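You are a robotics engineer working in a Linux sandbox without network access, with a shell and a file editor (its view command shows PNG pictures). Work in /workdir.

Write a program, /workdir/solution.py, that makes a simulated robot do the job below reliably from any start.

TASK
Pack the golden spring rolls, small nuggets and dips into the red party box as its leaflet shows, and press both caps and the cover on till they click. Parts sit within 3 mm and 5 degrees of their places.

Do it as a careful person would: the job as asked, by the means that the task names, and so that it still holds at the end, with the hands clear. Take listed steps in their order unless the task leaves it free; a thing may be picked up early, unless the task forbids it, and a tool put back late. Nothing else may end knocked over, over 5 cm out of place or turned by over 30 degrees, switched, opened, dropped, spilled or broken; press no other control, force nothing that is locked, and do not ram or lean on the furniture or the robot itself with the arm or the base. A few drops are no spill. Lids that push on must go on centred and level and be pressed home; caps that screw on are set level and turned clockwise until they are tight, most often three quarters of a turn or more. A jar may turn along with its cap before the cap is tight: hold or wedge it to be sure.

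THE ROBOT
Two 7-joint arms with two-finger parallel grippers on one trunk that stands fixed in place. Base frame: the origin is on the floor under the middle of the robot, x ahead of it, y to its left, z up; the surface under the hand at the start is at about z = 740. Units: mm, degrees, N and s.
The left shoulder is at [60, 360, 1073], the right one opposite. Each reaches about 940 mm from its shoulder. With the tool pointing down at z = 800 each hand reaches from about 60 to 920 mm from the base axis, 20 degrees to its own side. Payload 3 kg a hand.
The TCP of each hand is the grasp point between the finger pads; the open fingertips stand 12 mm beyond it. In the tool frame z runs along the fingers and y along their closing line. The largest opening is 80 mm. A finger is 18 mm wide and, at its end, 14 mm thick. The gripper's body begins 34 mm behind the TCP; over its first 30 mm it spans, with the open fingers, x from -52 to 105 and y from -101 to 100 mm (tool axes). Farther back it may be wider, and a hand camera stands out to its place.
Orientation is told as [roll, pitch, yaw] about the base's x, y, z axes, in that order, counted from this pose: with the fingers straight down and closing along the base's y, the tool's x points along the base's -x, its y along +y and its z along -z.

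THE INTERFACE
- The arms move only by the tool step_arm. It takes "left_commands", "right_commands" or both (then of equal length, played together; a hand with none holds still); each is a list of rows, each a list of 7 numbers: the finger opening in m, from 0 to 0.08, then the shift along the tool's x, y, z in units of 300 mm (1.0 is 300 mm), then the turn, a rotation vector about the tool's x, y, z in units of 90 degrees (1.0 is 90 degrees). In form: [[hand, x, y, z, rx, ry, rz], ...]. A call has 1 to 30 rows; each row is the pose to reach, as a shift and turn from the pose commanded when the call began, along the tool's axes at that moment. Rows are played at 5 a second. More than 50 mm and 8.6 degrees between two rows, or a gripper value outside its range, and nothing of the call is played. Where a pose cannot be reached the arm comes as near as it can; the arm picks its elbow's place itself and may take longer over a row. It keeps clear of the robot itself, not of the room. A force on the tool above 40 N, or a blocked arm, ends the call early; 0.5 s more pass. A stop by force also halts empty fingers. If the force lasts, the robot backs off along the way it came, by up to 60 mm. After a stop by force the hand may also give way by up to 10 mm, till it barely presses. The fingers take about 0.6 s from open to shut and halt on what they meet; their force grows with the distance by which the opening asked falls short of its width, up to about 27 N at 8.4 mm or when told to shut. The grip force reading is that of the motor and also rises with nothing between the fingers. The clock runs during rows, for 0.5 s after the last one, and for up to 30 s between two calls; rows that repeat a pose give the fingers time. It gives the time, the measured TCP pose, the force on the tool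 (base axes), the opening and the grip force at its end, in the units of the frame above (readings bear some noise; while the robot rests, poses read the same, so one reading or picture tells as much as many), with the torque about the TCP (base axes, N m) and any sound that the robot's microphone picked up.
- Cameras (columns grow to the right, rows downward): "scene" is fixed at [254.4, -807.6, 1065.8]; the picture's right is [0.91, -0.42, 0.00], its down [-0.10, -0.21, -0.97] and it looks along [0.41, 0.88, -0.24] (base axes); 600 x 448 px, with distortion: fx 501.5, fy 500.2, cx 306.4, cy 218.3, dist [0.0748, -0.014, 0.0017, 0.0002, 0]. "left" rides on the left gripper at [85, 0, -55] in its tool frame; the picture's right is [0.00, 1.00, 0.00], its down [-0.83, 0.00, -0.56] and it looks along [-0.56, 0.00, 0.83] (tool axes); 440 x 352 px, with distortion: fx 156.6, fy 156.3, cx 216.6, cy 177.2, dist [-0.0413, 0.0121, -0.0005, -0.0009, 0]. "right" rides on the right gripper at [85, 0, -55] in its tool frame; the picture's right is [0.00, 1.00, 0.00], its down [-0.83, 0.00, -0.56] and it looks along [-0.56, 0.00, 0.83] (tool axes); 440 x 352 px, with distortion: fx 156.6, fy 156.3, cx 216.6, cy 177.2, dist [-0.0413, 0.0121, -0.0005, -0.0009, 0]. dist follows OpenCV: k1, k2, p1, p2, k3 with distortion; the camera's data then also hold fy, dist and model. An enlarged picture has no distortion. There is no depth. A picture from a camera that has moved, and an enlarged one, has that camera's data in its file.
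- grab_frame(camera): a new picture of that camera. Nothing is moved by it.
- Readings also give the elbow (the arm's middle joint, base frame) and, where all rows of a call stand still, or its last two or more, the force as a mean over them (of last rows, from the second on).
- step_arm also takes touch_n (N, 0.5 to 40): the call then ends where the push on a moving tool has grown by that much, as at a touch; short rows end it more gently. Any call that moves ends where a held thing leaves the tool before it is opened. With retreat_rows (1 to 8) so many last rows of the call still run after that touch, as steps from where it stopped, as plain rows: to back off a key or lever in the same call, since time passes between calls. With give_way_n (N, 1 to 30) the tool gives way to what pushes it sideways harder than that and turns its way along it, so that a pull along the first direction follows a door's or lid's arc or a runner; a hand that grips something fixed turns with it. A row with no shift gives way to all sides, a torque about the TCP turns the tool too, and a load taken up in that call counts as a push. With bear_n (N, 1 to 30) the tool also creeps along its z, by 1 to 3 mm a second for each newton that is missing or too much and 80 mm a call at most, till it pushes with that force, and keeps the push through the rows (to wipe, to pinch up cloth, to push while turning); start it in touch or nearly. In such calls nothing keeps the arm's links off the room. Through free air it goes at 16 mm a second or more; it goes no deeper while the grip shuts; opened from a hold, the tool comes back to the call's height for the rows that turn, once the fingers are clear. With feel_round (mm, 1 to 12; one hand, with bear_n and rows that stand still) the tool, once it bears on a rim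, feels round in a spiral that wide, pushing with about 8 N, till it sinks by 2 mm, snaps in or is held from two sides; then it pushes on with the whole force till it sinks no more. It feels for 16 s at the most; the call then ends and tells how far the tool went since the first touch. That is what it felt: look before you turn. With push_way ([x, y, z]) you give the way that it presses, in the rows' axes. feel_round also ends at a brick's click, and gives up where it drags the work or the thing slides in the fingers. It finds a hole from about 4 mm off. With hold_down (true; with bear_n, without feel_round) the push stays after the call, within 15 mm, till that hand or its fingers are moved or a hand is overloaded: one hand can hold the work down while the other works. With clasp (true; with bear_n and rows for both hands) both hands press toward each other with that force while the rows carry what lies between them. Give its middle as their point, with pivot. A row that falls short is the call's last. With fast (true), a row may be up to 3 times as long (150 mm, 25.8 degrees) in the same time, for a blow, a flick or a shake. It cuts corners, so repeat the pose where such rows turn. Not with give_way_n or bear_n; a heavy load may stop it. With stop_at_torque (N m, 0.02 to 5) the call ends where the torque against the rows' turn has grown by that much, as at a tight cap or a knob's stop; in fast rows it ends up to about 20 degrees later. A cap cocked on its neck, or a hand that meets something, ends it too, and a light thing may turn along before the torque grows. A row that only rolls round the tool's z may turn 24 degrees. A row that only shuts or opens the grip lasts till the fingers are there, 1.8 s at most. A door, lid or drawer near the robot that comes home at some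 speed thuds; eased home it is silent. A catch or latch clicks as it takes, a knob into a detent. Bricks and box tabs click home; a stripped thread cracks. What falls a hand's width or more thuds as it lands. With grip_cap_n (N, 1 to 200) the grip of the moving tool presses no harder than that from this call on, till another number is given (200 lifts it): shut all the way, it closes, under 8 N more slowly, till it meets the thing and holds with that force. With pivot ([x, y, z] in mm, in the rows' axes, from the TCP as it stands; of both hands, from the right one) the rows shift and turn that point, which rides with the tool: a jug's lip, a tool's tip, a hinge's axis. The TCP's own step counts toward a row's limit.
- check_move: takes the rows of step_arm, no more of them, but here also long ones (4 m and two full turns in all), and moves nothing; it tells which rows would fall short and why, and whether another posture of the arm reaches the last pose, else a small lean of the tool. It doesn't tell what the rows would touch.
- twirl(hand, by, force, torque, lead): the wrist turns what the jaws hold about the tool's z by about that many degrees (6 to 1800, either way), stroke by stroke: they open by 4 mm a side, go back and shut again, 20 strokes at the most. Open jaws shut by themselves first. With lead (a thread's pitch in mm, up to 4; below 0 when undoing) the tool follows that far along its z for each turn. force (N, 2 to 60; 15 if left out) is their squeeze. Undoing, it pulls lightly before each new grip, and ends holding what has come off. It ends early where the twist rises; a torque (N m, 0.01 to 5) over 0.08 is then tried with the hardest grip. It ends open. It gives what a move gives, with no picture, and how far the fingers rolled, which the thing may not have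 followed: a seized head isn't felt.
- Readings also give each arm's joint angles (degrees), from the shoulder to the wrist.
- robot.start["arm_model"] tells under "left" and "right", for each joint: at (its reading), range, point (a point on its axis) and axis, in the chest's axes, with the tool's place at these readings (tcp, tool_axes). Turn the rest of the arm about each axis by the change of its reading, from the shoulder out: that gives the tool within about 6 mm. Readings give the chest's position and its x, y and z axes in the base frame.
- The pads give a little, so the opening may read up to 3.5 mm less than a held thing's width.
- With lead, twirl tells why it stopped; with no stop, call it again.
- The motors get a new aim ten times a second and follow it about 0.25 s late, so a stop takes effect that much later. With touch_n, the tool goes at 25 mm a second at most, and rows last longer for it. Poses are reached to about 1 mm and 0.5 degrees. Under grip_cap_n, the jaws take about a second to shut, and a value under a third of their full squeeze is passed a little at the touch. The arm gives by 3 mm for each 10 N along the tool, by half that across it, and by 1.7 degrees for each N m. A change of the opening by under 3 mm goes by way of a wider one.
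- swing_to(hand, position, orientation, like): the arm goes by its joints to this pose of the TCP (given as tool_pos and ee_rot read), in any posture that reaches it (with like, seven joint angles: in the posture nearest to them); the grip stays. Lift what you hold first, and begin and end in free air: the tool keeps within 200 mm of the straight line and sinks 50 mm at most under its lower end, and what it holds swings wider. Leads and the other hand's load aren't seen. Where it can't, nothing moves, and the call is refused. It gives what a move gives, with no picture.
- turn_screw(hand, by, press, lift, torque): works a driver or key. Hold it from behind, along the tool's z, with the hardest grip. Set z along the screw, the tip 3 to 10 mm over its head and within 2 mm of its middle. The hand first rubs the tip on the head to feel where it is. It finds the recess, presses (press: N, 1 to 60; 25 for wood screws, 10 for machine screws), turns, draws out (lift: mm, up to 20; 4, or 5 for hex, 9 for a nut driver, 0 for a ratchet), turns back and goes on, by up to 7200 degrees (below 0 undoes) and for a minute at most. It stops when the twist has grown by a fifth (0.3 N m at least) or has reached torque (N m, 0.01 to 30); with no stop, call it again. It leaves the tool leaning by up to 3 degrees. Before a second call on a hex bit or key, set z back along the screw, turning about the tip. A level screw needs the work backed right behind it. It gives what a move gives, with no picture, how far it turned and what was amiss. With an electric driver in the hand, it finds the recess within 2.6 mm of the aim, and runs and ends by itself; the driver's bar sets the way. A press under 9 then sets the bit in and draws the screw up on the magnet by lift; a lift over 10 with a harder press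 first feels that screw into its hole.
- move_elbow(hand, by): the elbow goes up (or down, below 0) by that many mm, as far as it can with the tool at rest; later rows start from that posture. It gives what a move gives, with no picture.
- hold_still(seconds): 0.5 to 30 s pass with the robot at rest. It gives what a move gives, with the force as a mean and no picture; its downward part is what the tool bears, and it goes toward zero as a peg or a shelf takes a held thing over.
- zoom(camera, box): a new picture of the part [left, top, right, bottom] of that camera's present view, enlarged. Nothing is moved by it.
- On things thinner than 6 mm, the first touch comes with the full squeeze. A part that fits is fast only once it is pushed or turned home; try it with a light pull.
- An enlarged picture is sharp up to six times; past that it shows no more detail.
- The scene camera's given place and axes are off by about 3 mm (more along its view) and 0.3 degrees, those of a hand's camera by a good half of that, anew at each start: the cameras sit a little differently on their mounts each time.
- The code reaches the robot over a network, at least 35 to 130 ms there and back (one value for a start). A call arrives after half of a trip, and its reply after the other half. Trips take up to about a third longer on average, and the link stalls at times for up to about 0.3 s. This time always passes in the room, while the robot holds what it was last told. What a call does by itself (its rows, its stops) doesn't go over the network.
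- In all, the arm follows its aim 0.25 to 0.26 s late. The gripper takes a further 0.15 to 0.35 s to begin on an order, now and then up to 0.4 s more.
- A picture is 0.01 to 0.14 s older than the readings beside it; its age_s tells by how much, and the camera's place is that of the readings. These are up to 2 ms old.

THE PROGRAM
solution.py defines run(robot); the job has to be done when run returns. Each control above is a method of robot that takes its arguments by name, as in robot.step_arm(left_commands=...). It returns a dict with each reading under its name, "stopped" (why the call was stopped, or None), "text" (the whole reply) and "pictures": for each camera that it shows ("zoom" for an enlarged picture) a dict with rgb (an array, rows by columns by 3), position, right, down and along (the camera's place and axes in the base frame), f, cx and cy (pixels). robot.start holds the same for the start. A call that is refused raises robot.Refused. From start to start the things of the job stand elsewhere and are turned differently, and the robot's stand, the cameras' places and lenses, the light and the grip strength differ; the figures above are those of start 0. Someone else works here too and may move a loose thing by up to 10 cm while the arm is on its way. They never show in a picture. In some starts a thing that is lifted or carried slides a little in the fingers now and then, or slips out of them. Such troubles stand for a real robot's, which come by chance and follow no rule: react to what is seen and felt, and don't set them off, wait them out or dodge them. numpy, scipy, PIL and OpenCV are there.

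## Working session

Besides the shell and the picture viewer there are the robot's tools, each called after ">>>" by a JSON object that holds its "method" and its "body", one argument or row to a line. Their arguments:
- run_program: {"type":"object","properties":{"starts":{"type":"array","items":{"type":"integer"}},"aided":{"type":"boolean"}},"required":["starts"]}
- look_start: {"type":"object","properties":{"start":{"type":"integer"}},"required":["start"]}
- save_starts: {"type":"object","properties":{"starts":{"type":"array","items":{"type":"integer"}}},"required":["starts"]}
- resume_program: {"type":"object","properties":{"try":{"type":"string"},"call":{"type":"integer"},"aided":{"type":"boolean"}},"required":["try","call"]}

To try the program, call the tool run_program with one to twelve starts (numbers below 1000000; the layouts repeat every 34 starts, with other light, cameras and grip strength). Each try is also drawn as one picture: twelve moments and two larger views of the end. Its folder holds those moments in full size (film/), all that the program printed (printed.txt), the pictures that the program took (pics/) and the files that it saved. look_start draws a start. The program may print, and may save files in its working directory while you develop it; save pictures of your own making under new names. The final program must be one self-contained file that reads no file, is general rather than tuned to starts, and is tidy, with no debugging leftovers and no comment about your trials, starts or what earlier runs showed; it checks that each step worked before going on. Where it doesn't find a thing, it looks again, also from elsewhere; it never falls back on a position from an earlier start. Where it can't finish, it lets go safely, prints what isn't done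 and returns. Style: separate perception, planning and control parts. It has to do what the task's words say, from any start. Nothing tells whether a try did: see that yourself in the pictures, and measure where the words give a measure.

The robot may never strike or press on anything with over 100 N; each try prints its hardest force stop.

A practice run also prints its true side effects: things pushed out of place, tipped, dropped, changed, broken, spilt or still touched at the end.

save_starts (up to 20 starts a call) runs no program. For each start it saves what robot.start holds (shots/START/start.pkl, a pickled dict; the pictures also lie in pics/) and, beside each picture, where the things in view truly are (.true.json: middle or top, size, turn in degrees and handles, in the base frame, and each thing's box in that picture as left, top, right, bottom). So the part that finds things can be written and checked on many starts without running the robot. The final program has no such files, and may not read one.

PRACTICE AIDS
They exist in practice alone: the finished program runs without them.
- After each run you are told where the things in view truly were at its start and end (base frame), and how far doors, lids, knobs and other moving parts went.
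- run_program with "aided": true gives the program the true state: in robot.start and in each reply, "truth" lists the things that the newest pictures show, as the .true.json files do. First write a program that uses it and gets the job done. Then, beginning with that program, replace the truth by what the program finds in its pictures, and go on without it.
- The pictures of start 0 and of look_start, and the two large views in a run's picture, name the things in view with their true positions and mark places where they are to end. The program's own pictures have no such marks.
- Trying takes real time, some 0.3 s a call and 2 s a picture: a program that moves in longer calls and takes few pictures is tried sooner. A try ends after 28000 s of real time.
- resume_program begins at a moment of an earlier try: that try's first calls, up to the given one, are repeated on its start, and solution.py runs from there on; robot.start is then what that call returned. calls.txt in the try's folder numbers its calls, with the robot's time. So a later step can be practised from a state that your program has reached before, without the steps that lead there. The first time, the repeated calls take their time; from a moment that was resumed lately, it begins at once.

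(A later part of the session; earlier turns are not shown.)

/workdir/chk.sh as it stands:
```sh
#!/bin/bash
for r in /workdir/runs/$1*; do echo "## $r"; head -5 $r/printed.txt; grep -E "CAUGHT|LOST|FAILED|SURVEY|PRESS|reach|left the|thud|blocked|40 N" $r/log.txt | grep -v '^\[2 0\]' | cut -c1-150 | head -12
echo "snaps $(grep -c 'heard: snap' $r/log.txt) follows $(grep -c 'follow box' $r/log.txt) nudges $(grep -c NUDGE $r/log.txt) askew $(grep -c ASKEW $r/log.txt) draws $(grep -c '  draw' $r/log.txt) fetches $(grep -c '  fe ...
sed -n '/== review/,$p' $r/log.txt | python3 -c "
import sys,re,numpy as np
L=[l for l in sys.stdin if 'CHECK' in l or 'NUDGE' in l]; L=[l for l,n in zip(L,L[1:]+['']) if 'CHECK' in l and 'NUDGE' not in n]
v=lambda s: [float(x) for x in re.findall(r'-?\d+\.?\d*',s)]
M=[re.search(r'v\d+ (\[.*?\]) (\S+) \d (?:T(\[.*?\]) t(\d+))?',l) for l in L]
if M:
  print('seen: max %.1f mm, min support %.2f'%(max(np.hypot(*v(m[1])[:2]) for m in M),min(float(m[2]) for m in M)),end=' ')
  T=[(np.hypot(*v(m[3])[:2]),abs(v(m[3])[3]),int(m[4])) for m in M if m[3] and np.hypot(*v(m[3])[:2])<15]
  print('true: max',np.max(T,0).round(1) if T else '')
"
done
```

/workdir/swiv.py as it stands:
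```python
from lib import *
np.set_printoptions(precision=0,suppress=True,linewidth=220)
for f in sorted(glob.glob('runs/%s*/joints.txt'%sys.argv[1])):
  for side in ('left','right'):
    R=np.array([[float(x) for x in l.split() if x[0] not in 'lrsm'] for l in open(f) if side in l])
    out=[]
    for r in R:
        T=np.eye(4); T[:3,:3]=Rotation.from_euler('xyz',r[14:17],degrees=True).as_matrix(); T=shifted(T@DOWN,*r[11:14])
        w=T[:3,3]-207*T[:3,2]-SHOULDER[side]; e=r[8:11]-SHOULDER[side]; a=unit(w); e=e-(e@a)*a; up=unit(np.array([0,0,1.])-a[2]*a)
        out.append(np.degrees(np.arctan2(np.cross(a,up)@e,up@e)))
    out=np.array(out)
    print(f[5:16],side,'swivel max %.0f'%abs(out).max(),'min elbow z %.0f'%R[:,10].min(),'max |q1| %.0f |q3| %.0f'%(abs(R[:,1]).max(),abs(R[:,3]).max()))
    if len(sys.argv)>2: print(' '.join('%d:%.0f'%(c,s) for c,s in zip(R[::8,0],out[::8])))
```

>>> {"method": "run_program", "body": {
  "starts": [42,69,70,72,75,79,82,85],
  "aided": true
}}

```text
start 42: the program ran to its end; ended at 1453 s after 765 calls; force stops 0; side effects: none; picture: runs/017_start42/film.png
truly, at the start (base frame, mm): party box middle [604.0, 123.0, 766.0], turned -89.0 degrees; gold divider middle [640.0, 337.0, 768.0], turned -90.0 degrees; gold divider middle [640.0, 307.0, 768.0], turned -90.0 degrees; roll rack middle [774.0, 206.0, 749.0], turned 2.0 degrees; golden spring roll middle [569.0, -128.0, 755.0], turned 6.0 degrees; golden spring roll middle [575.0, -176.0, 755.0], turned 1.0 degrees; golden spring roll middle [575.0, -224.0, 755.0], turned 5.0 degrees; golden spring roll middle [580.0, -272.0, 755.0], turned 0.0 degrees; small nugget middle [667.0, -130.0, 754.0], turned 11.0 degrees; small nugget middle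 [671.0, -194.0, 754.0], turned -7.0 degrees; small nugget middle [675.0, -258.0, 754.0], turned 7.0 degrees; small nugget middle [735.0, -126.0, 754.0], turned -3.0 degrees; small nugget middle [739.0, -190.0, 754.0], turned 15.0 degrees; small nugget middle [743.0, -254.0, 754.0], turned 0.0 degrees; chili dip cup middle [785.0, 53.0, 756.0], turned -104.0 degrees; mustard dip cup middle [737.0, -20.0, 756.0], turned -92.0 degrees
truly, at the end (base frame, mm): party box middle [602.0, 130.0, 766.0], turned -89.0 degrees; gold divider middle [602.0, 161.0, 766.0], turned -89.0 degrees; gold divider middle [604.0, 48.0, 766.0], turned -89.0 degrees; roll rack middle [601.0, 221.0, 753.0], turned 91.0 degrees; golden spring roll middle [658.0, 222.0, 763.0], turned -89.0 degrees; golden spring roll middle [582.0, 221.0, 763.0], turned -89.0 degrees; golden spring roll middle [621.0, 222.0, 763.0], turned -90.0 degrees; golden spring roll middle [544.0, 220.0, 763.0], turned -89.0 degrees; small nugget middle [659.0, 133.0, 754.0], turned 0.0 degrees; small nugget middle [660.0, 77.0, 754.0], turned 1.0 degrees; small nugget middle [602.0, 76.0, 754.0], turned 2.0 degrees; small nugget middle [547.0, 131.0, 754.0], turned 1.0 degrees; small nugget middle [603.0, 132.0, 754.0], turned 1.0 degrees; small nugget middle [547.0, 76.0, 754.0], turned 2.0 degrees; dip cup cap middle [561.0, 12.0, 775.0], turned 3.0 degrees; dip cup cap middle [646.0, 14.0, 775.0], turned -62.0 degrees

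start 69: the program ran to its end; ended at 1556 s after 841 calls; force stops 0; side effects: none; picture: runs/017_start69/film.png
truly, at the start (base frame, mm): party box middle [608.0, 131.0, 766.0], turned -89.0 degrees; gold divider middle [618.0, 343.0, 768.0], turned -90.0 degrees; gold divider middle [618.0, 313.0, 768.0], turned -90.0 degrees; roll rack middle [775.0, 178.0, 749.0], turned -1.0 degrees; golden spring roll middle [577.0, -112.0, 755.0], turned 2.0 degrees; golden spring roll middle [580.0, -160.0, 755.0], turned -3.0 degrees; golden spring roll middle [576.0, -208.0, 755.0], turned 1.0 degrees; golden spring roll middle [578.0, -256.0, 755.0], turned -4.0 degrees; small nugget middle [675.0, -122.0, 754.0], turned 7.0 degrees; small nugget middle [674.0, -186.0, 754.0], turned -11.0 degrees; small nugget middle [673.0, -250.0, 754.0], turned 3.0 degrees; small nugget middle [743.0, -123.0, 754.0], turned -7.0 degrees; small nugget middle [742.0, -187.0, 754.0], turned 11.0 degrees; small nugget middle [741.0, -251.0, 754.0], turned -4.0 degrees; chili dip cup middle [764.0, 44.0, 756.0], turned -89.0 degrees; mustard dip cup middle [755.0, -29.0, 756.0], turned -90.0 degrees
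truly, at the end (base frame, mm): party box middle [603.0, 132.0, 766.0], turned -87.0 degrees; gold divider middle [602.0, 164.0, 766.0], turned -87.0 degrees; gold divider middle [608.0, 51.0, 766.0], turned -87.0 degrees; roll rack middle [599.0, 223.0, 753.0], turned -87.0 degrees; golden spring roll middle [657.0, 226.0, 763.0], turned -87.0 degrees; golden spring roll middle [542.0, 221.0, 763.0], turned -87.0 degrees; golden spring roll middle [618.0, 225.0, 763.0], turned -88.0 degrees; golden spring roll middle [580.0, 222.0, 763.0], turned -86.0 degrees; small nugget middle [661.0, 138.0, 754.0], turned 2.0 degrees; small nugget middle [603.0, 135.0, 754.0], turned 3.0 degrees; small nugget middle [606.0, 79.0, 754.0], turned 3.0 degrees; small nugget middle [548.0, 132.0, 754.0], turned 3.0 degrees; small nugget middle [662.0, 83.0, 754.0], turned 3.0 degrees; small nugget middle [550.0, 77.0, 754.0], turned 3.0 degrees; dip cup cap middle [566.0, 13.0, 775.0], turned 9.0 degrees; dip cup cap middle [652.0, 17.0, 775.0], turned -32.0 degrees

start 70: the program ran to its end; ended at 1571 s after 822 calls; force stops 1, the hardest at 40 N; side effects: none; picture: runs/017_start70/film.png
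truly, at the start (base frame, mm): party box middle [562.0, 119.0, 766.0], turned -88.0 degrees; gold divider middle [576.0, 342.0, 768.0], turned -99.0 degrees; gold divider middle [572.0, 313.0, 768.0], turned -99.0 degrees; roll rack middle [770.0, 205.0, 749.0], turned -1.0 degrees; golden spring roll middle [585.0, -141.0, 755.0], turned 10.0 degrees; golden spring roll middle [594.0, -188.0, 755.0], turned 5.0 degrees; golden spring roll middle [597.0, -236.0, 755.0], turned 9.0 degrees; golden spring roll middle [606.0, -284.0, 755.0], turned 4.0 degrees; small nugget middle [683.0, -136.0, 754.0], turned 15.0 degrees; small nugget middle [691.0, -200.0, 754.0], turned -3.0 degrees; small nugget middle [699.0, -263.0, 754.0], turned 11.0 degrees; small nugget middle [750.0, -128.0, 754.0], turned 1.0 degrees; small nugget middle [759.0, -191.0, 754.0], turned 19.0 degrees; small nugget middle [767.0, -255.0, 754.0], turned 4.0 degrees; chili dip cup middle [706.0, 57.0, 756.0], turned -111.0 degrees; mustard dip cup middle [804.0, 17.0, 756.0], turned -100.0 degrees
truly, at the end (base frame, mm): party box middle [560.0, 120.0, 766.0], turned -87.0 degrees; gold divider middle [563.0, 38.0, 766.0], turned -87.0 degrees; gold divider middle [559.0, 152.0, 766.0], turned -87.0 degrees; roll rack middle [557.0, 211.0, 753.0], turned -88.0 degrees; golden spring roll middle [614.0, 216.0, 765.0], turned -87.0 degrees; golden spring roll middle [537.0, 210.0, 763.0], turned -88.0 degrees; golden spring roll middle [575.0, 213.0, 763.0], turned -88.0 degrees; golden spring roll middle [499.0, 209.0, 763.0], turned -88.0 degrees; small nugget middle [618.0, 126.0, 754.0], turned 2.0 degrees; small nugget middle [563.0, 67.0, 754.0], turned 3.0 degrees; small nugget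 middle [560.0, 123.0, 754.0], turned 2.0 degrees; small nugget middle [503.0, 121.0, 754.0], turned 4.0 degrees; small nugget middle [621.0, 69.0, 754.0], turned 4.0 degrees; small nugget middle [506.0, 64.0, 754.0], turned 4.0 degrees; dip cup cap middle [523.0, 1.0, 775.0], turned 16.0 degrees; dip cup cap middle [608.0, 5.0, 775.0], turned -47.0 degrees

start 72: the program ran to its end; ended at 1376 s after 761 calls; force stops 0; side effects: none; picture: runs/017_start72/film.png
truly, at the start (base frame, mm): party box middle [618.0, 98.0, 766.0], turned -89.0 degrees; gold divider middle [710.0, 341.0, 768.0], turned -91.0 degrees; gold divider middle [709.0, 311.0, 768.0], turned -91.0 degrees; roll rack middle [780.0, 190.0, 749.0], turned 0.0 degrees; golden spring roll middle [567.0, -122.0, 755.0], turned 3.0 degrees; golden spring roll middle [570.0, -170.0, 755.0], turned -2.0 degrees; golden spring roll middle [568.0, -218.0, 755.0], turned 2.0 degrees; golden spring roll middle [571.0, -266.0, 755.0], turned -3.0 degrees; small nugget middle [665.0, -130.0, 754.0], turned 8.0 degrees; small nugget middle [666.0, -194.0, 754.0], turned -10.0 degrees; small nugget middle [666.0, -258.0, 754.0], turned 4.0 degrees; small nugget middle [733.0, -130.0, 754.0], turned -6.0 degrees; small nugget middle [734.0, -194.0, 754.0], turned 12.0 degrees; small nugget middle [734.0, -258.0, 754.0], turned -3.0 degrees; chili dip cup middle [801.0, 58.0, 756.0], turned -75.0 degrees; mustard dip cup middle [766.0, -33.0, 756.0], turned -92.0 degrees
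truly, at the end (base frame, mm): party box middle [615.0, 100.0, 766.0], turned -88.0 degrees; gold divider middle [614.0, 133.0, 766.0], turned -88.0 degrees; gold divider middle [616.0, 18.0, 766.0], turned -88.0 degrees; roll rack middle [613.0, 191.0, 753.0], turned -89.0 degrees; golden spring roll middle [670.0, 194.0, 763.0], turned -89.0 degrees; golden spring roll middle [593.0, 193.0, 763.0], turned -88.0 degrees; golden spring roll middle [631.0, 193.0, 763.0], turned -88.0 degrees; golden spring roll middle [556.0, 191.0, 763.0], turned -89.0 degrees; small nugget middle [672.0, 104.0, 754.0], turned 1.0 degrees; small nugget middle [616.0, 48.0, 754.0], turned 1.0 degrees; small nugget middle [673.0, 49.0, 754.0], turned 2.0 degrees; small nugget middle [561.0, 47.0, 754.0], turned 2.0 degrees; small nugget middle [614.0, 102.0, 754.0], turned 2.0 degrees; small nugget middle [558.0, 101.0, 754.0], turned 3.0 degrees; dip cup cap middle [662.0, -15.0, 775.0], turned -48.0 degrees; dip cup cap middle [576.0, -17.0, 775.0], turned -78.0 degrees

start 75: the program ran to its end; ended at 1289 s after 698 calls; force stops 0; side effects: none; picture: runs/017_start75/film.png
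truly, at the start (base frame, mm): party box middle [568.0, 115.0, 766.0], turned -74.0 degrees; gold divider middle [618.0, 343.0, 768.0], turned -90.0 degrees; gold divider middle [618.0, 313.0, 768.0], turned -90.0 degrees; roll rack middle [770.0, 186.0, 749.0], turned -2.0 degrees; golden spring roll middle [597.0, -132.0, 755.0], turned 7.0 degrees; golden spring roll middle [603.0, -180.0, 755.0], turned 2.0 degrees; golden spring roll middle [603.0, -228.0, 755.0], turned 6.0 degrees; golden spring roll middle [609.0, -275.0, 755.0], turned 1.0 degrees; small nugget middle [695.0, -134.0, 754.0], turned 12.0 degrees; small nugget middle [699.0, -197.0, 754.0], turned -6.0 degrees; small nugget middle [703.0, -261.0, 754.0], turned 8.0 degrees; small nugget middle [763.0, -129.0, 754.0], turned -2.0 degrees; small nugget middle [767.0, -193.0, 754.0], turned 16.0 degrees; small nugget middle [771.0, -257.0, 754.0], turned 1.0 degrees; chili dip cup middle [750.0, 54.0, 756.0], turned -79.0 degrees; mustard dip cup middle [742.0, -34.0, 756.0], turned -91.0 degrees
truly, at the end (base frame, mm): party box middle [566.0, 115.0, 766.0], turned -74.0 degrees; gold divider middle [589.0, 37.0, 766.0], turned -74.0 degrees; gold divider middle [557.0, 146.0, 766.0], turned -74.0 degrees; roll rack middle [542.0, 204.0, 753.0], turned -75.0 degrees; golden spring roll middle [597.0, 218.0, 763.0], turned -74.0 degrees; golden spring roll middle [486.0, 189.0, 763.0], turned -74.0 degrees; golden spring roll middle [560.0, 209.0, 763.0], turned -75.0 degrees; golden spring roll middle [523.0, 198.0, 763.0], turned -75.0 degrees; small nugget middle [636.0, 79.0, 754.0], turned 15.0 degrees; small nugget middle [565.0, 118.0, 754.0], turned 15.0 degrees; small nugget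 middle [581.0, 64.0, 754.0], turned 16.0 degrees; small nugget middle [512.0, 102.0, 754.0], turned 16.0 degrees; small nugget middle [621.0, 133.0, 754.0], turned 17.0 degrees; small nugget middle [526.0, 48.0, 754.0], turned 17.0 degrees; chili dip cup middle [557.0, -9.0, 760.0], turned -89.0 degrees; dip cup cap middle [637.0, 14.0, 775.0], turned -35.0 degrees
Stopped: no cap was found
Not done: the cap at (117, -42) in the box is not packed.
Not done: the cover at (0, 0) in the box is not packed.

start 79: the program ran to its end; ended at 420 s after 201 calls; force stops 0; side effects: none; picture: runs/017_start79/film.png
truly, at the start (base frame, mm): party box middle [553.0, 116.0, 766.0], turned -91.0 degrees; gold divider middle [574.0, 341.0, 768.0], turned -91.0 degrees; gold divider middle [574.0, 311.0, 768.0], turned -91.0 degrees; roll rack middle [728.0, 182.0, 749.0], turned -9.0 degrees; golden spring roll middle [570.0, -123.0, 755.0], turned 5.0 degrees; golden spring roll middle [575.0, -170.0, 755.0], turned 0.0 degrees; golden spring roll middle [574.0, -219.0, 755.0], turned 4.0 degrees; golden spring roll middle [579.0, -266.0, 755.0], turned -1.0 degrees; small nugget middle [669.0, -127.0, 754.0], turned 10.0 degrees; small nugget middle [671.0, -191.0, 754.0], turned -8.0 degrees; small nugget middle [673.0, -255.0, 754.0], turned 6.0 degrees; small nugget middle [737.0, -124.0, 754.0], turned -4.0 degrees; small nugget middle [739.0, -188.0, 754.0], turned 14.0 degrees; small nugget middle [741.0, -252.0, 754.0], turned -1.0 degrees; chili dip cup middle [779.0, 50.0, 756.0], turned -77.0 degrees; mustard dip cup middle [699.0, 37.0, 756.0], turned -67.0 degrees
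truly, at the end (base frame, mm): party box middle [552.0, 116.0, 766.0], turned -91.0 degrees; gold divider middle [560.0, 153.0, 771.0], turned -1.0 degrees; gold divider middle [550.0, 33.0, 766.0], turned -91.0 degrees; roll rack middle [728.0, 182.0, 749.0], turned -9.0 degrees; golden spring roll middle [570.0, -123.0, 755.0], turned 5.0 degrees; golden spring roll middle [575.0, -170.0, 755.0], turned 0.0 degrees; golden spring roll middle [574.0, -219.0, 755.0], turned 4.0 degrees; golden spring roll middle [579.0, -266.0, 755.0], turned -1.0 degrees; small nugget middle [669.0, -127.0, 754.0], turned 10.0 degrees; small nugget middle [671.0, -191.0, 754.0], turned -8.0 degrees; small nugget middle [673.0, -255.0, 754.0], turned 6.0 degrees; small nugget middle [737.0, -124.0, 754.0], turned -4.0 degrees; small nugget middle [739.0, -188.0, 754.0], turned 14.0 degrees; small nugget middle [741.0, -252.0, 754.0], turned -1.0 degrees; chili dip cup middle [779.0, 50.0, 756.0], turned -77.0 degrees; mustard dip cup middle [699.0, 37.0, 756.0], turned -67.0 degrees
Stopped: no divider was found
Not done: the divider at (-32, 0) in the box is not packed.
Not done: the rack at (-92, 0) in the box is not packed.
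Not done: the roll at (-92, 57) in the box is not packed.
Not done: the roll at (-92, 19) in the box is not packed.
Not done: the roll at (-92, -57) in the box is not packed.
Not done: the roll at (-92, -19) in the box is not packed.
Not done: the nugget at (-3, 57) in the box is not packed.
Not done: the nugget at (53, 57) in the box is not packed.
Not done: the nugget at (-3, 0) in the box is not packed.
Not done: the nugget at (53, 0) in the box is not packed.
Not done: the nugget at (-3, -57) in the box is not packed.
Not done: the nugget at (53, -57) in the box is not packed.
Not done: the mustard dip at (117, 42) in the box is not packed.
Not done: the chili dip at (117, -42) in the box is not packed.
Not done: the cap at (117, 42) in the box is not packed.
Not done: the cap at (117, -42) in the box is not packed.
Not done: the cover at (0, 0) in the box is not packed.

start 82: the program ran to its end; ended at 1303 s after 688 calls; force stops 0; side effects: none; picture: runs/017_start82/film.png
truly, at the start (base frame, mm): party box middle [568.0, 89.0, 766.0], turned -83.0 degrees; gold divider middle [631.0, 350.0, 768.0], turned -84.0 degrees; gold divider middle [634.0, 320.0, 768.0], turned -84.0 degrees; roll rack middle [779.0, 181.0, 749.0], turned 2.0 degrees; golden spring roll middle [545.0, -158.0, 755.0], turned 0.0 degrees; golden spring roll middle [545.0, -206.0, 755.0], turned -5.0 degrees; golden spring roll middle [540.0, -254.0, 755.0], turned -1.0 degrees; golden spring roll middle [541.0, -302.0, 755.0], turned -6.0 degrees; small nugget middle [642.0, -170.0, 754.0], turned 5.0 degrees; small nugget middle [639.0, -234.0, 754.0], turned -13.0 degrees; small nugget middle [637.0, -298.0, 754.0], turned 1.0 degrees; small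 nugget middle [710.0, -173.0, 754.0], turned -9.0 degrees; small nugget middle [707.0, -237.0, 754.0], turned 9.0 degrees; small nugget middle [704.0, -301.0, 754.0], turned -6.0 degrees; chili dip cup middle [800.0, 49.0, 756.0], turned -65.0 degrees; mustard dip cup middle [742.0, -42.0, 756.0], turned -65.0 degrees
truly, at the end (base frame, mm): party box middle [567.0, 89.0, 766.0], turned -83.0 degrees; gold divider middle [577.0, 8.0, 766.0], turned -83.0 degrees; gold divider middle [562.0, 121.0, 766.0], turned -83.0 degrees; roll rack middle [555.0, 180.0, 753.0], turned 97.0 degrees; golden spring roll middle [574.0, 182.0, 763.0], turned -83.0 degrees; golden spring roll middle [536.0, 178.0, 763.0], turned -83.0 degrees; golden spring roll middle [612.0, 187.0, 763.0], turned -83.0 degrees; golden spring roll middle [499.0, 174.0, 763.0], turned -83.0 degrees; small nugget middle [567.0, 92.0, 754.0], turned 6.0 degrees; small nugget middle [573.0, 36.0, 754.0], turned 6.0 degrees; small nugget middle [630.0, 43.0, 754.0], turned 7.0 degrees; small nugget middle [518.0, 31.0, 754.0], turned 8.0 degrees; small nugget middle [624.0, 99.0, 754.0], turned 7.0 degrees; small nugget middle [511.0, 84.0, 754.0], turned 8.0 degrees; dip cup cap middle [538.0, -31.0, 775.0], turned -66.0 degrees; dip cup cap middle [621.0, -22.0, 775.0], turned -27.0 degrees

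start 85: the program ran to its end; ended at 1376 s after 741 calls; force stops 0; side effects: none; picture: runs/017_start85/film.png
truly, at the start (base frame, mm): party box middle [573.0, 99.0, 766.0], turned -105.0 degrees; gold divider middle [586.0, 329.0, 768.0], turned -91.0 degrees; gold divider middle [586.0, 299.0, 768.0], turned -91.0 degrees; roll rack middle [769.0, 203.0, 749.0], turned -1.0 degrees; golden spring roll middle [528.0, -139.0, 755.0], turned 3.0 degrees; golden spring roll middle [532.0, -187.0, 755.0], turned -2.0 degrees; golden spring roll middle [529.0, -235.0, 755.0], turned 2.0 degrees; golden spring roll middle [532.0, -283.0, 755.0], turned -3.0 degrees; small nugget middle [626.0, -146.0, 754.0], turned 8.0 degrees; small nugget middle [627.0, -210.0, 754.0], turned -10.0 degrees; small nugget middle [627.0, -274.0, 754.0], turned 4.0 degrees; small nugget middle [694.0, -146.0, 754.0], turned -6.0 degrees; small nugget middle [695.0, -210.0, 754.0], turned 12.0 degrees; small nugget middle [695.0, -274.0, 754.0], turned -3.0 degrees; chili dip cup middle [772.0, 70.0, 756.0], turned -87.0 degrees; mustard dip cup middle [786.0, -6.0, 756.0], turned -66.0 degrees
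truly, at the end (base frame, mm): party box middle [574.0, 98.0, 766.0], turned -105.0 degrees; gold divider middle [552.0, 19.0, 766.0], turned -105.0 degrees; gold divider middle [583.0, 129.0, 766.0], turned -105.0 degrees; roll rack middle [599.0, 186.0, 753.0], turned -105.0 degrees; golden spring roll middle [654.0, 171.0, 763.0], turned -105.0 degrees; golden spring roll middle [543.0, 201.0, 763.0], turned -105.0 degrees; golden spring roll middle [617.0, 181.0, 763.0], turned -105.0 degrees; golden spring roll middle [580.0, 192.0, 763.0], turned -105.0 degrees; small nugget middle [616.0, 32.0, 754.0], turned -16.0 degrees; small nugget middle [574.0, 100.0, 754.0], turned -15.0 degrees; small nugget middle [630.0, 86.0, 754.0], turned -14.0 degrees; small nugget middle [506.0, 62.0, 754.0], turned -14.0 degrees; small nugget middle [561.0, 47.0, 754.0], turned -15.0 degrees; small nugget middle [521.0, 114.0, 754.0], turned -14.0 degrees; dip cup cap middle [503.0, -4.0, 775.0], turned 6.0 degrees; dip cup cap middle [585.0, -27.0, 775.0], turned -17.0 degrees
```

```bash
cd /workdir && ./chk.sh 017; python3 swiv.py 017 | awk '{printf "%s %s %s z%s q3 %s; ", $1,$2,$5,$9,$NF}'
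```

```text
## /workdir/runs/017_start42
[529 1018]   PICK FAILED [ 0.4  0.2  0.6 -0.1  0.1  0. ] [ 0.8 -0.3 -0.2]
snaps 3 follows 2 nudges 6 askew 1 draws 1 fetches 2 arounds 4
seen: max 1.6 mm, min support 0.83 true: max [1.4 1.1 0. ]
## /workdir/runs/017_start69
[509 959]   PICK FAILED [ 0.2  0.3 -0.3 -0.1  0.2  0. ] [ 0.5  0.  -0.7]
[611 1133]    ! ['stopped in row 5 (right hand): the held thing left the tool; the commanded pose is now the measured one']
snaps 3 follows 1 nudges 7 askew 2 draws 1 fetches 3 arounds 5
seen: max 1.4 mm, min support 0.84 true: max [1.8 1.1 0. ]
## /workdir/runs/017_start70
[592 1136]    ! ['stopped in row 9 (right hand): the force on the tool passed its limit at 40 N (the readings are from after the stop); the commanded 
snaps 3 follows 1 nudges 9 askew 1 draws 2 fetches 3 arounds 5
seen: max 2.3 mm, min support 0.72 true: max [ 2.4  1.6 39. ]
## /workdir/runs/017_start72
[725 1312]   PICK FAILED [ 0.8 -0.4  0.4  0.   0.  -0.1] [-0.8 -0.1  0.1]
snaps 3 follows 1 nudges 2 askew 2 draws 0 fetches 3 arounds 4
seen: max 1.1 mm, min support 0.83 true: max [1.6 1.4 0. ]
## /workdir/runs/017_start75
Stopped: no cap was found
Not done: the cap at (117, -42) in the box is not packed.
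Not done: the cover at (0, 0) in the box is not packed.
[642 1188] SURVEY
[658 1213] SURVEY
[678 1252] SURVEY
snaps 1 follows 3 nudges 5 askew 2 draws 2 fetches 1 arounds 3
## /workdir/runs/017_start79
Stopped: no divider was found
Not done: the divider at (-32, 0) in the box is not packed.
Not done: the rack at (-92, 0) in the box is not packed.
Not done: the roll at (-92, 57) in the box is not packed.
Not done: the roll at (-92, 19) in the box is not packed.
[88 162]    ! ['stopped in row 9 (left hand): the held thing left the tool; the commanded pose is now the measured one']
[88 162]   LOST 0.0 [552.6 147.1 858.6  -0.9]
[88 162]   PUT FAILED False [552.6 147.1 858.6  -0.9]
[107 200] SURVEY
[133 261] SURVEY
[167 340] SURVEY
snaps 0 follows 3 nudges 0 askew 0 draws 0 fetches 0 arounds 1
## /workdir/runs/017_start82
snaps 3 follows 1 nudges 2 askew 1 draws 1 fetches 3 arounds 4
seen: max 1.2 mm, min support 0.82 true: max [1.8 1.3 0. ]
## /workdir/runs/017_start85
snaps 3 follows 1 nudges 6 askew 3 draws 1 fetches 2 arounds 3
seen: max 1.3 mm, min support 0.83 true: max [1.8 1.2 0. ]
017_start42 left 25 z1103 q3 39; 017_start42 right 41 z1090 q3 39; 017_start69 left 29 z1125 q3 47; 017_start69 right 48 z1067 q3 40; 017_start70 left 28 z1164 q3 51; 017_start70 right 52 z1066 q3 44; 017_start72 left 55 z1071 q3 46; 017_start72 right 48 z1066 q3 42; 017_start75 left 28 z1153 q3 53; 017_start75 right 44 z1067 q3 44; 017_start79 left 12 z1212 q3 26; 017_start79 right 22 z1212 q3 32; 017_start82 left 36 z1092 q3 39; 017_start82 right 48 z1056 q3 40; 017_start85 left 31 z1134 q3 50; 017_start85 right 49 z1088 q3 49; 
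```

```bash
cd /workdir && ls && wc -l src/*.py solution.py && cat mk.sh chk.sh
```

```text
__pycache__
ba.py
base.py
chk.sh
ik.py
leaf.py
lib.py
mk.sh
mont.py
mounts.pkl
pics
runs
shots
solution.py
src
src_v1
start0
stat.py
swiv.py
t10.py
t11.py
t12.py
t13.py
t14.py
t15.py
t16.py
t17.py
t18.py
t19.py
t2.py
t20.py
t21.py
t22.py
t3.py
t4.py
t5.py
t6.py
t7.py
t8.py
t9.py
t_cal.py
tools.py
viz
    78 src/a_head.py
   264 src/b_view.py
   195 src/c_parts.py
    35 src/col1.py
    46 src/dev.py
   188 src/e_plan.py
    73 src/exp1.py
    44 src/exp2.py
    18 src/exp3.py
   136 src/f_hand.py
   189 src/g_scout.py
   249 src/h_pack.py
  1345 solution.py
  2860 total
#!/bin/bash
# ./mk.sh          final build;   ./mk.sh dev [more]   with the development hooks
cd /workdir
if [ $# = 0 ]; then cat src/[a-h]_*.py | grep -v '# DEV$' > solution.py
else cat src/[a-h]_*.py > solution.py; for f in "$@"; do cat src/$f.py >> solution.py; done; fi
python3 -m py_compile solution.py
#!/bin/bash
for r in /workdir/runs/$1*; do echo "## $r"; head -5 $r/printed.txt; grep -E "CAUGHT|LOST|FAILED|SURVEY|PRESS|reach|left the|thud|blocked|40 N" $r/log.txt | grep -v '^\[2 0\]' | cut -c1-150 | head -12
echo "snaps $(grep -c 'heard: snap' $r/log.txt) follows $(grep -c 'follow box' $r/log.txt) nudges $(grep -c NUDGE $r/log.txt) askew $(grep -c ASKEW $r/log.txt) draws $(grep -c '  draw' $r/log.txt) fetches $(grep -c '  fetch' $r/log.txt) arounds $(grep -c '  around' $r/log.txt)"
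sed -n '/== review/,$p' $r/log.txt | python3 -c "
import sys,re,numpy as np
L=[l for l in sys.stdin if 'CHECK' in l or 'NUDGE' in l]; L=[l for l,n in zip(L,L[1:]+['']) if 'CHECK' in l and 'NUDGE' not in n]
v=lambda s: [float(x) for x in re.findall(r'-?\d+\.?\d*',s)]
M=[re.search(r'v\d+ (\[.*?\]) (\S+) \d (?:T(\[.*?\]) t(\d+))?',l) for l in L]
if M:
  print('seen: max %.1f mm, min support %.2f'%(max(np.hypot(*v(m[1])[:2]) for m in M),min(float(m[2]) for m in M)),end=' ')
  T=[(np.hypot(*v(m[3])[:2]),abs(v(m[3])[3]),int(m[4])) for m in M if m[3] and np.hypot(*v(m[3])[:2])<15]
  print('true: max',np.max(T,0).round(1) if T else '')
"
done
```

```bash
cd /workdir && cat src/e_plan.py src/f_hand.py
```

```text
# =====================================================================================
# Planning
# =====================================================================================

SHOULDER = {"left": np.array([60, 360, 1073.0]), "right": np.array([60, -360, 1073.0])}
WRIST = {"left": -45.0, "right": 45.0}  # the hand's heading, counted from the arm's, in the middle of its range
PARKED = {"left": tool_at(430, 450, 1000), "right": tool_at(430, -450, 1000)}
POSTURE = [-13, -24, 0, 154, 0, 49, -13]  # the joints of a parked arm with its elbow up
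RIM = TABLE + 52
CLEAR = 860.0  # at this height of the TCP, whatever is held passes over the box
BACK = 872.0  # beyond this, a hand that grasps would brush the leaflet
WORKTOP = (np.array([660.0, 100.0]), np.array([290.0, 520.0]))  # middle and half size of the area that is searched
STATIONS = ((530, -250), (780, -250), (780, 100), (530, 100), (530, 440), (780, 440))  # from where it is surveyed

# height: of the TCP over the part's underside. opening: on the way in. force: the squeeze. width: the gap when held.
# drop: how far over its seat the part is let go, where the fingers have no room beside it. let_go: the opening then.
# stance: the opening at which the fingertips stand on the part to slide it, if it can be slid in the box.
Grip = namedtuple("Grip", "height opening force width drop let_go stance")
GRIPS = {
    DIVIDER: Grip(41, 14, 20, 3.5, 0, 14, None),
    RACK: Grip(19, 66, 15, 55.9, 0, 59.5, 38),
    ROLL: Grip(20, 34, 8, 27.7, 15.5, 31.5, 0),
    NUGGET: Grip(19.5, 50, 8, 37.6, 37, 46, 0),
    MUSTARD: Grip(36, 62, 8, 49.7, 7, 53.2, 40),
    CHILI: Grip(36, 62, 8, 49.7, 7, 53.2, 40),
    CAP: Grip(16, 68, 15, 55.8, 0, 59.2, 0),
    COVER: Grip(29, 30, 25, 13.7, 0, 30, None),
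}
FOOD, LIDS = (ROLL, NUGGET), (CAP, COVER)
TAPS = [(0, 0)] + [tap for d in (1.8, 3.6) for tap in ((d, 0), (-d, 0), (0, d), (0, -d))]  # tried where a part catches

# The leaflet's steps, in the box's frame: x runs toward the end with the cup rings, z counts from the table.
# A round part's turn only sets the way that the fingers come in. aside: how far along y from its place a part
# is let go, where the fingers need room; it is slid home afterwards.
Place = namedtuple("Place", "part x y z yaw aside", defaults=[0.0])
LEAFLET = (
    [Place(DIVIDER, x, 0, 4, 90) for x in (82, -32)]
    + [Place(RACK, -91.9, 0, 4, 90)]
    + [Place(ROLL, -91.9, y, 11.5, 0, aside) for y, aside in ((57, -2.2), (19, 0), (-57, 2.2), (-19, 0))]
    + [Place(NUGGET, x, y, 4, 90) for y in (56.7, 0, -56.7) for x in (-2.6, 52.6)]
    + [Place(MUSTARD, 116.9, 42.5, 4, 146), Place(CHILI, 116.9, -42.5, 4, 214)]
    + [Place(CAP, 116.9, 42.5, 30, 146), Place(CAP, 116.9, -42.5, 30, 214)]
    + [Place(COVER, 0, 0, 44, 0)]
)


def seat_of(place, box):
    return box @ pose(place.x, place.y, place.z, place.yaw)


def misfit(offset):
    """How far a part is off its place, as a share of the 3 mm and 5 degrees that are allowed."""
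    return max(np.hypot(*offset[:2, 3]) / 3, abs(yaw_of(offset)) / 5)


def bearing(side, point):
    """Heading from a shoulder to a point."""
    return float(np.degrees(np.arctan2(point[1] - SHOULDER[side][1], point[0] - SHOULDER[side][0])))


def winding(side, tool):
    """How far the last joint is turned from its middle at a tool pose; it can go 164 degrees either way."""
    return wrap(yaw_of(tool) - bearing(side, tool[:3, 3]) - WRIST[side])


def stretch(side, tool):
    """Distance from the shoulder to the wrist at a tool pose."""
    axis = tool[:3, 2]
    flange = tool[:3, 3] - 207 * axis - SHOULDER[side]
    along = flange @ axis
    return float(np.hypot(along, np.linalg.norm(flange - along * axis) - 88))


def swivel(side, tool, elbow):
    """How far the elbow is swung out from its highest place, about the line from the shoulder to the wrist."""
    line = tool[:3, 3] - 207 * tool[:3, 2] - SHOULDER[side]
    bent, upright = unit(np.cross(line, [elbow - SHOULDER[side], (0, 0, 1)]))
    return float(np.degrees(np.arccos(np.clip(bent @ upright, -1, 1))))


def slack(side, tool):
    """How far the arm is from full stretch at a tool pose; below 0 where it cannot take the pose."""
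    return -999.0 if abs(winding(side, tool)) > 157 else 712 - stretch(side, tool)


def route(side, start, goal):
    """Waypoints of a straight way, on which the hand turns the way round that its last joint allows."""
    def state(tool):
        lean = untwist(inv(pose(*tool[:3, 3], yaw_of(tool))) @ tool @ DOWN)[3:]
        return np.r_[tool[:3, 3], bearing(side, tool[:3, 3]) + WRIST[side] + winding(side, tool), lean]

    def within_reach(tool):
        inward = unit(SHOULDER[side][:2] - tool[:2, 3])
        while stretch(side, tool) > longest:
            tool = shifted(tool, *inward)
        return tool

    a, b = state(start), state(goal)
    longest = max(700.0, stretch(side, start), stretch(side, goal)) + 0.1
    count = int(max(np.linalg.norm((b - a)[:3]) / 39, np.linalg.norm((b - a)[3:]) / 7.5)) + 1
    return [within_reach(pose(*s[:4]) @ twist([0, 0, 0, *s[4:]]) @ DOWN) for s in np.linspace(a, b, count + 1)[1:]]


def sight(point, heading, distance, slant, pitch):
    """Tool pose that puts the camera at a distance from a point, `slant` degrees behind its vertical."""
    eye = apply(pose(*point, heading), distance * np.array([-np.sin(np.radians(slant)), 0, np.cos(np.radians(slant))]))
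    tool = tool_at(0, 0, 0, heading, pitch)
    return shifted(tool, *(eye - apply(tool, MOUNT[:3, 3])))


def plan_look(point, distance, favourite, heading=0.0):
    """The hand and the tool pose for as steep a view of a point as can be had."""
    for slant, pitch in ((0, 20), (8, 10), (18, 0), (28, 0), (38, -10), (48, -15)):
        tool = sight(point, heading, distance / np.cos(np.radians(slant)), slant, pitch)
        for side in sorted(SHOULDER, key=lambda side: side != favourite):
            if slack(side, tool) > 12 and overhang(tool) < 800:
                return side, tool
    return None


def plan_calibration(side, box):
    """Tool poses from which the box shows at different headings, distances and slants."""
    way = 1 if side == "right" else -1
    tools = [tool_at(*apply(box, (x, y, z)), heading, pitch) for x, y, z, heading, pitch in
             ((0, 0, 260, 0, 15), (0, 10, 130, 0, 15), (0, -20, 150, 0, -15), (20, 0, 190, -70 * way, 15),
              (20, 0, 190, 90 * way, 15), (200 * way, 0, 260, 0, 0))]
    return [tool for tool in tools if slack(side, tool) > 5]


def overhang(tool):
    """How far the hand's body stands out toward the back of the table, where the leaflet leans."""
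    corners = apply(tool, [(-52, -45, -34), (-52, 45, -34), (0, -101, -34), (0, 101, -34), (105, 0, -34)])
    return (corners[:, 0] - 0.58 * (corners[:, 2] - TABLE)).max()


Transfer = namedtuple("Transfer", "side source grasp goal")


def plan_transfer(part, source, goal, lean=0.0, failed=()):
    """The hand and the grasp, in the part's frame, that take a part from one pose to another most easily.

    A round part may be grasped from any side; the tool poses of failed grasps are avoided. A leaning grasp
    reaches farther; it keeps the part's heading.
    """
    turns = [(0, flip) for flip in (0, 180)]
    if not part.period:
        turns = [(yaw - flip - yaw_of(source), flip) for yaw in range(-180, 180, 10) for flip in (0, 180)]
    options = []
    for side in SHOULDER:
        for turn, flip in turns:
            start, grasp = source @ pose(yaw=turn), tool_at(0, 0, GRIPS[part].height + lean / 15, flip, lean)
            end = pose(*goal[:3, 3], yaw_of(start)) if lean else goal
            tools = [start @ grasp, end @ grasp]
            room = min(slack(side, shifted(tool, dz=dz)) for tool in tools for dz in (0, 60))
            first, last = (winding(side, tool) + WRIST[side] for tool in tools)
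            ease = min(room, 40) - 0.05 * (abs(first) + abs(last - first)) - 2 * max(overhang(tools[0]) - 800, 0)
            tried = sum(apart(tool, tools[0]) < 10 and abs(wrap(yaw_of(tool) - yaw_of(tools[0]), 180)) < 25
                        for tool in failed)
            if room > 2:
                options.append(((room if lean else ease) - 50 * tried, Transfer(side, start, grasp, end)))
    return max(options, key=lambda option: option[0])[1] if options else None


def plan_fetch(part, source, goal, failed):
    """A transfer with a leaning grasp, for a part that lies too far off for an upright one."""
    leans = (10, 15, 20, 25, 30) if source[0, 3] < BACK - 22 else (30,) if source[0, 3] < BACK else ()
    return next(filter(None, (plan_transfer(part, source, goal, lean, failed) for lean in leans)), None)


Stroke = namedtuple("Stroke", "side start goal opening")


def plan_draw(part, where):
    """A stroke of the leaning fingertips that draws a part from the back of the table toward a shoulder."""
    side = min(SHOULDER, key=lambda side: np.linalg.norm(where[:2, 3] - SHOULDER[side][:2]))
    facing = pose(*where[:3, 3], bearing(side, where[:3, 3]) + 180)
    start = facing @ tool_at(part.size[1] / 3, 0, part.size[2] + 15, 0, 40)
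    return Stroke(side, start, shifted(start, *facing[:2, 0] * max(where[0, 3] - BACK + 10, 20)), 0)


def plan_nudge(part, start, goal):
    """A stroke of the upright fingertips that slides a part from one pose to another."""
    stance = GRIPS[part].stance
    touches = [tool_at(0, 0, part.size[2] + TIP, flip + (0 if stance else 90)) for flip in (0, 180)]
    strokes = [Stroke(side, start @ touch, goal @ touch, stance) for side in SHOULDER for touch in touches]
    return max(strokes, key=lambda s: min(slack(s.side, s.start), 40) - 0.05 * abs(winding(s.side, s.start)))


# =====================================================================================
# Control: one arm
# =====================================================================================


class Unfinished(Exception):
    """A step that could not be done."""


class Hand:
    """One arm with its gripper and camera."""

    def __init__(self, robot, side):
        self.robot, self.side = robot, side
        self.read(robot.start)
        self.aim = self.pose  # the commanded pose, from which a call's rows count
        self.opening = min(self.gap, 80.0)
        self.clicks = 0
        self.mount = MOUNT
        self.lens = robot.grab_frame(camera=side)["pictures"][side]
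        self.balance = white_balance(self.lens["rgb"])

    def read(self, reply):
        self.pose = np.eye(4)
        self.pose[:3, :3] = Rotation.from_euler("xyz", reply[self.side + "_ee_rot"], degrees=True).as_matrix()
        self.pose = shifted(self.pose @ DOWN, *reply[self.side + "_tool_pos"])
        self.gap = reply[self.side + "_finger_gap"]
        self.force = np.array(reply[self.side + "_force"])
        self.askew = (swivel(self.side, self.pose, reply[self.side + "_elbow"]) > 25
                      or abs(reply[self.side + "_joint angles"][2]) > 70)

    def row(self, goal):
        step = untwist(inv(self.aim) @ goal)
        return [self.opening / 1000, *(step[:3] / 300).tolist(), *(step[3:] / 90).tolist()]

    def play(self, path, **options):
        """Plays up to 30 poses; tells whether the arm went through to the last one."""
        reply = self.robot.step_arm(**{self.side + "_commands": [self.row(p) for p in path]}, **options)
        self.read(reply)
        self.clicks += any(line.startswith("heard") and "snap" in line for line in reply["text"].splitlines())
        short = "out of reach" in reply["text"] and abs(untwist(inv(self.pose) @ path[-1])).max() > 2
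        through = not reply["stopped"] and not short
        self.aim = path[-1] if through and "bear_n" not in options else self.pose
        return through

    def move(self, *goals, step=40.0, opening=None, rest=1, **options):
        """Goes through the goals in straight lines, at most `step` mm a row; tells whether it got there."""
        if opening is not None:
            self.opening = float(np.clip(opening, 0, 80))
        path, here = [], self.aim
        for goal in goals:
            change = untwist(inv(here) @ goal)
            count = int(max(np.linalg.norm(change[:3]) / step, np.linalg.norm(change[3:]) / 8.0)) + 1
            path += [here @ twist(change * k / count) for k in range(1, count + 1)]
            here = goal
        path += [here] * rest
        while path:
            turns = [np.linalg.norm(untwist(inv(self.aim) @ p)[3:]) for p in path[:30]]
            size = next((k for k, turn in enumerate(turns) if turn > 165), len(turns))
            if not self.play(path[:size], **options):
                return False
            path = path[size:]
        return True

    def travel(self, goal, **options):
        """Goes to a pose by way of a height at which nothing stands."""
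        start, end = raised(self.aim, CLEAR), raised(goal, CLEAR)
        return self.move(start, *route(self.side, start, end), goal, rest=2, **options)

    def park(self):
        """Draws the hand back from the table and sets the elbow up, which wanders as the arm works."""
        parked = PARKED[self.side]
        if apart(self.pose, parked) < 20 and not self.askew:
            return
        if not any(self.travel(parked) or apart(self.pose, parked) < 100 for _ in range(2)):
            raise Unfinished("the %s hand could not be drawn back" % self.side)
        self.read(self.robot.swing_to(hand=self.side, position=parked[:3, 3].tolist(), orientation=[0, 0, 0],
                                      like=POSTURE))
        self.aim = self.pose

    def rise(self):
        """Goes straight up, gently at first."""
        self.move(shifted(self.aim, dz=24), step=8, rest=0)
        self.move(raised(self.aim, CLEAR), rest=0)

    def settle(self, goal, within=0.45):
        """Takes out what is left of the arm's error at a goal in free air."""
        for _ in range(4):
            error = untwist(inv(self.pose) @ goal)
            if np.linalg.norm(error[:2]) < within and abs(error[2]) < 2 * within and np.linalg.norm(error[3:]) < 0.4:
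                break
            self.aim = goal @ twist(-0.8 * error)
            self.move(goal)

    def descend(self, goal, height, beyond=0.0, touch=3.0, **options):
        """Comes straight down on a goal from a height over it, till it touches; gives how far short it ended."""
        above = shifted(goal, dz=height)
        if not self.move(raised(self.aim, above[2, 3]), above, rest=2, **options):
            return np.inf
        self.settle(above)
        if self.move(shifted(goal, dz=-beyond), step=3, touch_n=touch) and not beyond:
            self.settle(goal)
        log('  descend', untwist(inv(goal) @ self.pose), self.force)  # DEV
        return self.pose[2, 3] - goal[2, 3]

    def press(self, clicks, limit):
        """Presses down, a little harder each time, till a further click is heard; tells whether one was."""
        for _ in range(20):
            if self.clicks > clicks or abs(self.force[2]) > limit:
                break
            self.move(shifted(self.aim, dz=-1.0), rest=2)
            log('    press', self.pose[:3, 3], self.force)  # DEV
        return self.clicks > clicks

    def fingers(self, opening, **options):
        if not self.move(opening=opening, rest=4, **options):
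            self.move(rest=4)

    def look(self, at=None, zoom=1.0):
        """A picture, enlarged about a point if one is given."""
        if at is None:
            picture = self.robot.grab_frame(camera=self.side)["pictures"][self.side]
        else:
            whole = View(self.lens, self.pose, self.mount, self.gap, self.balance)
            size = np.array(whole.rgb.shape[1::-1])
            middle = np.clip(whole.project(at), size / zoom / 2, size - size / zoom / 2)
            box = np.round(np.r_[middle - size / zoom / 2, middle + size / zoom / 2]).astype(int).tolist()
            picture = self.robot.zoom(camera=self.side, box=box)["pictures"]["zoom"]
        return View(picture, self.pose, self.mount, self.gap, self.balance)

    def look_over(self, point, radius):
        """A picture that takes in a circle about a point."""
        zoom = np.linalg.norm(apply(self.pose, self.mount[:3, 3]) - point) / radius * 1.12
        return self.look(point, min(zoom, 5.0)) if zoom > 1.15 else self.look()
```

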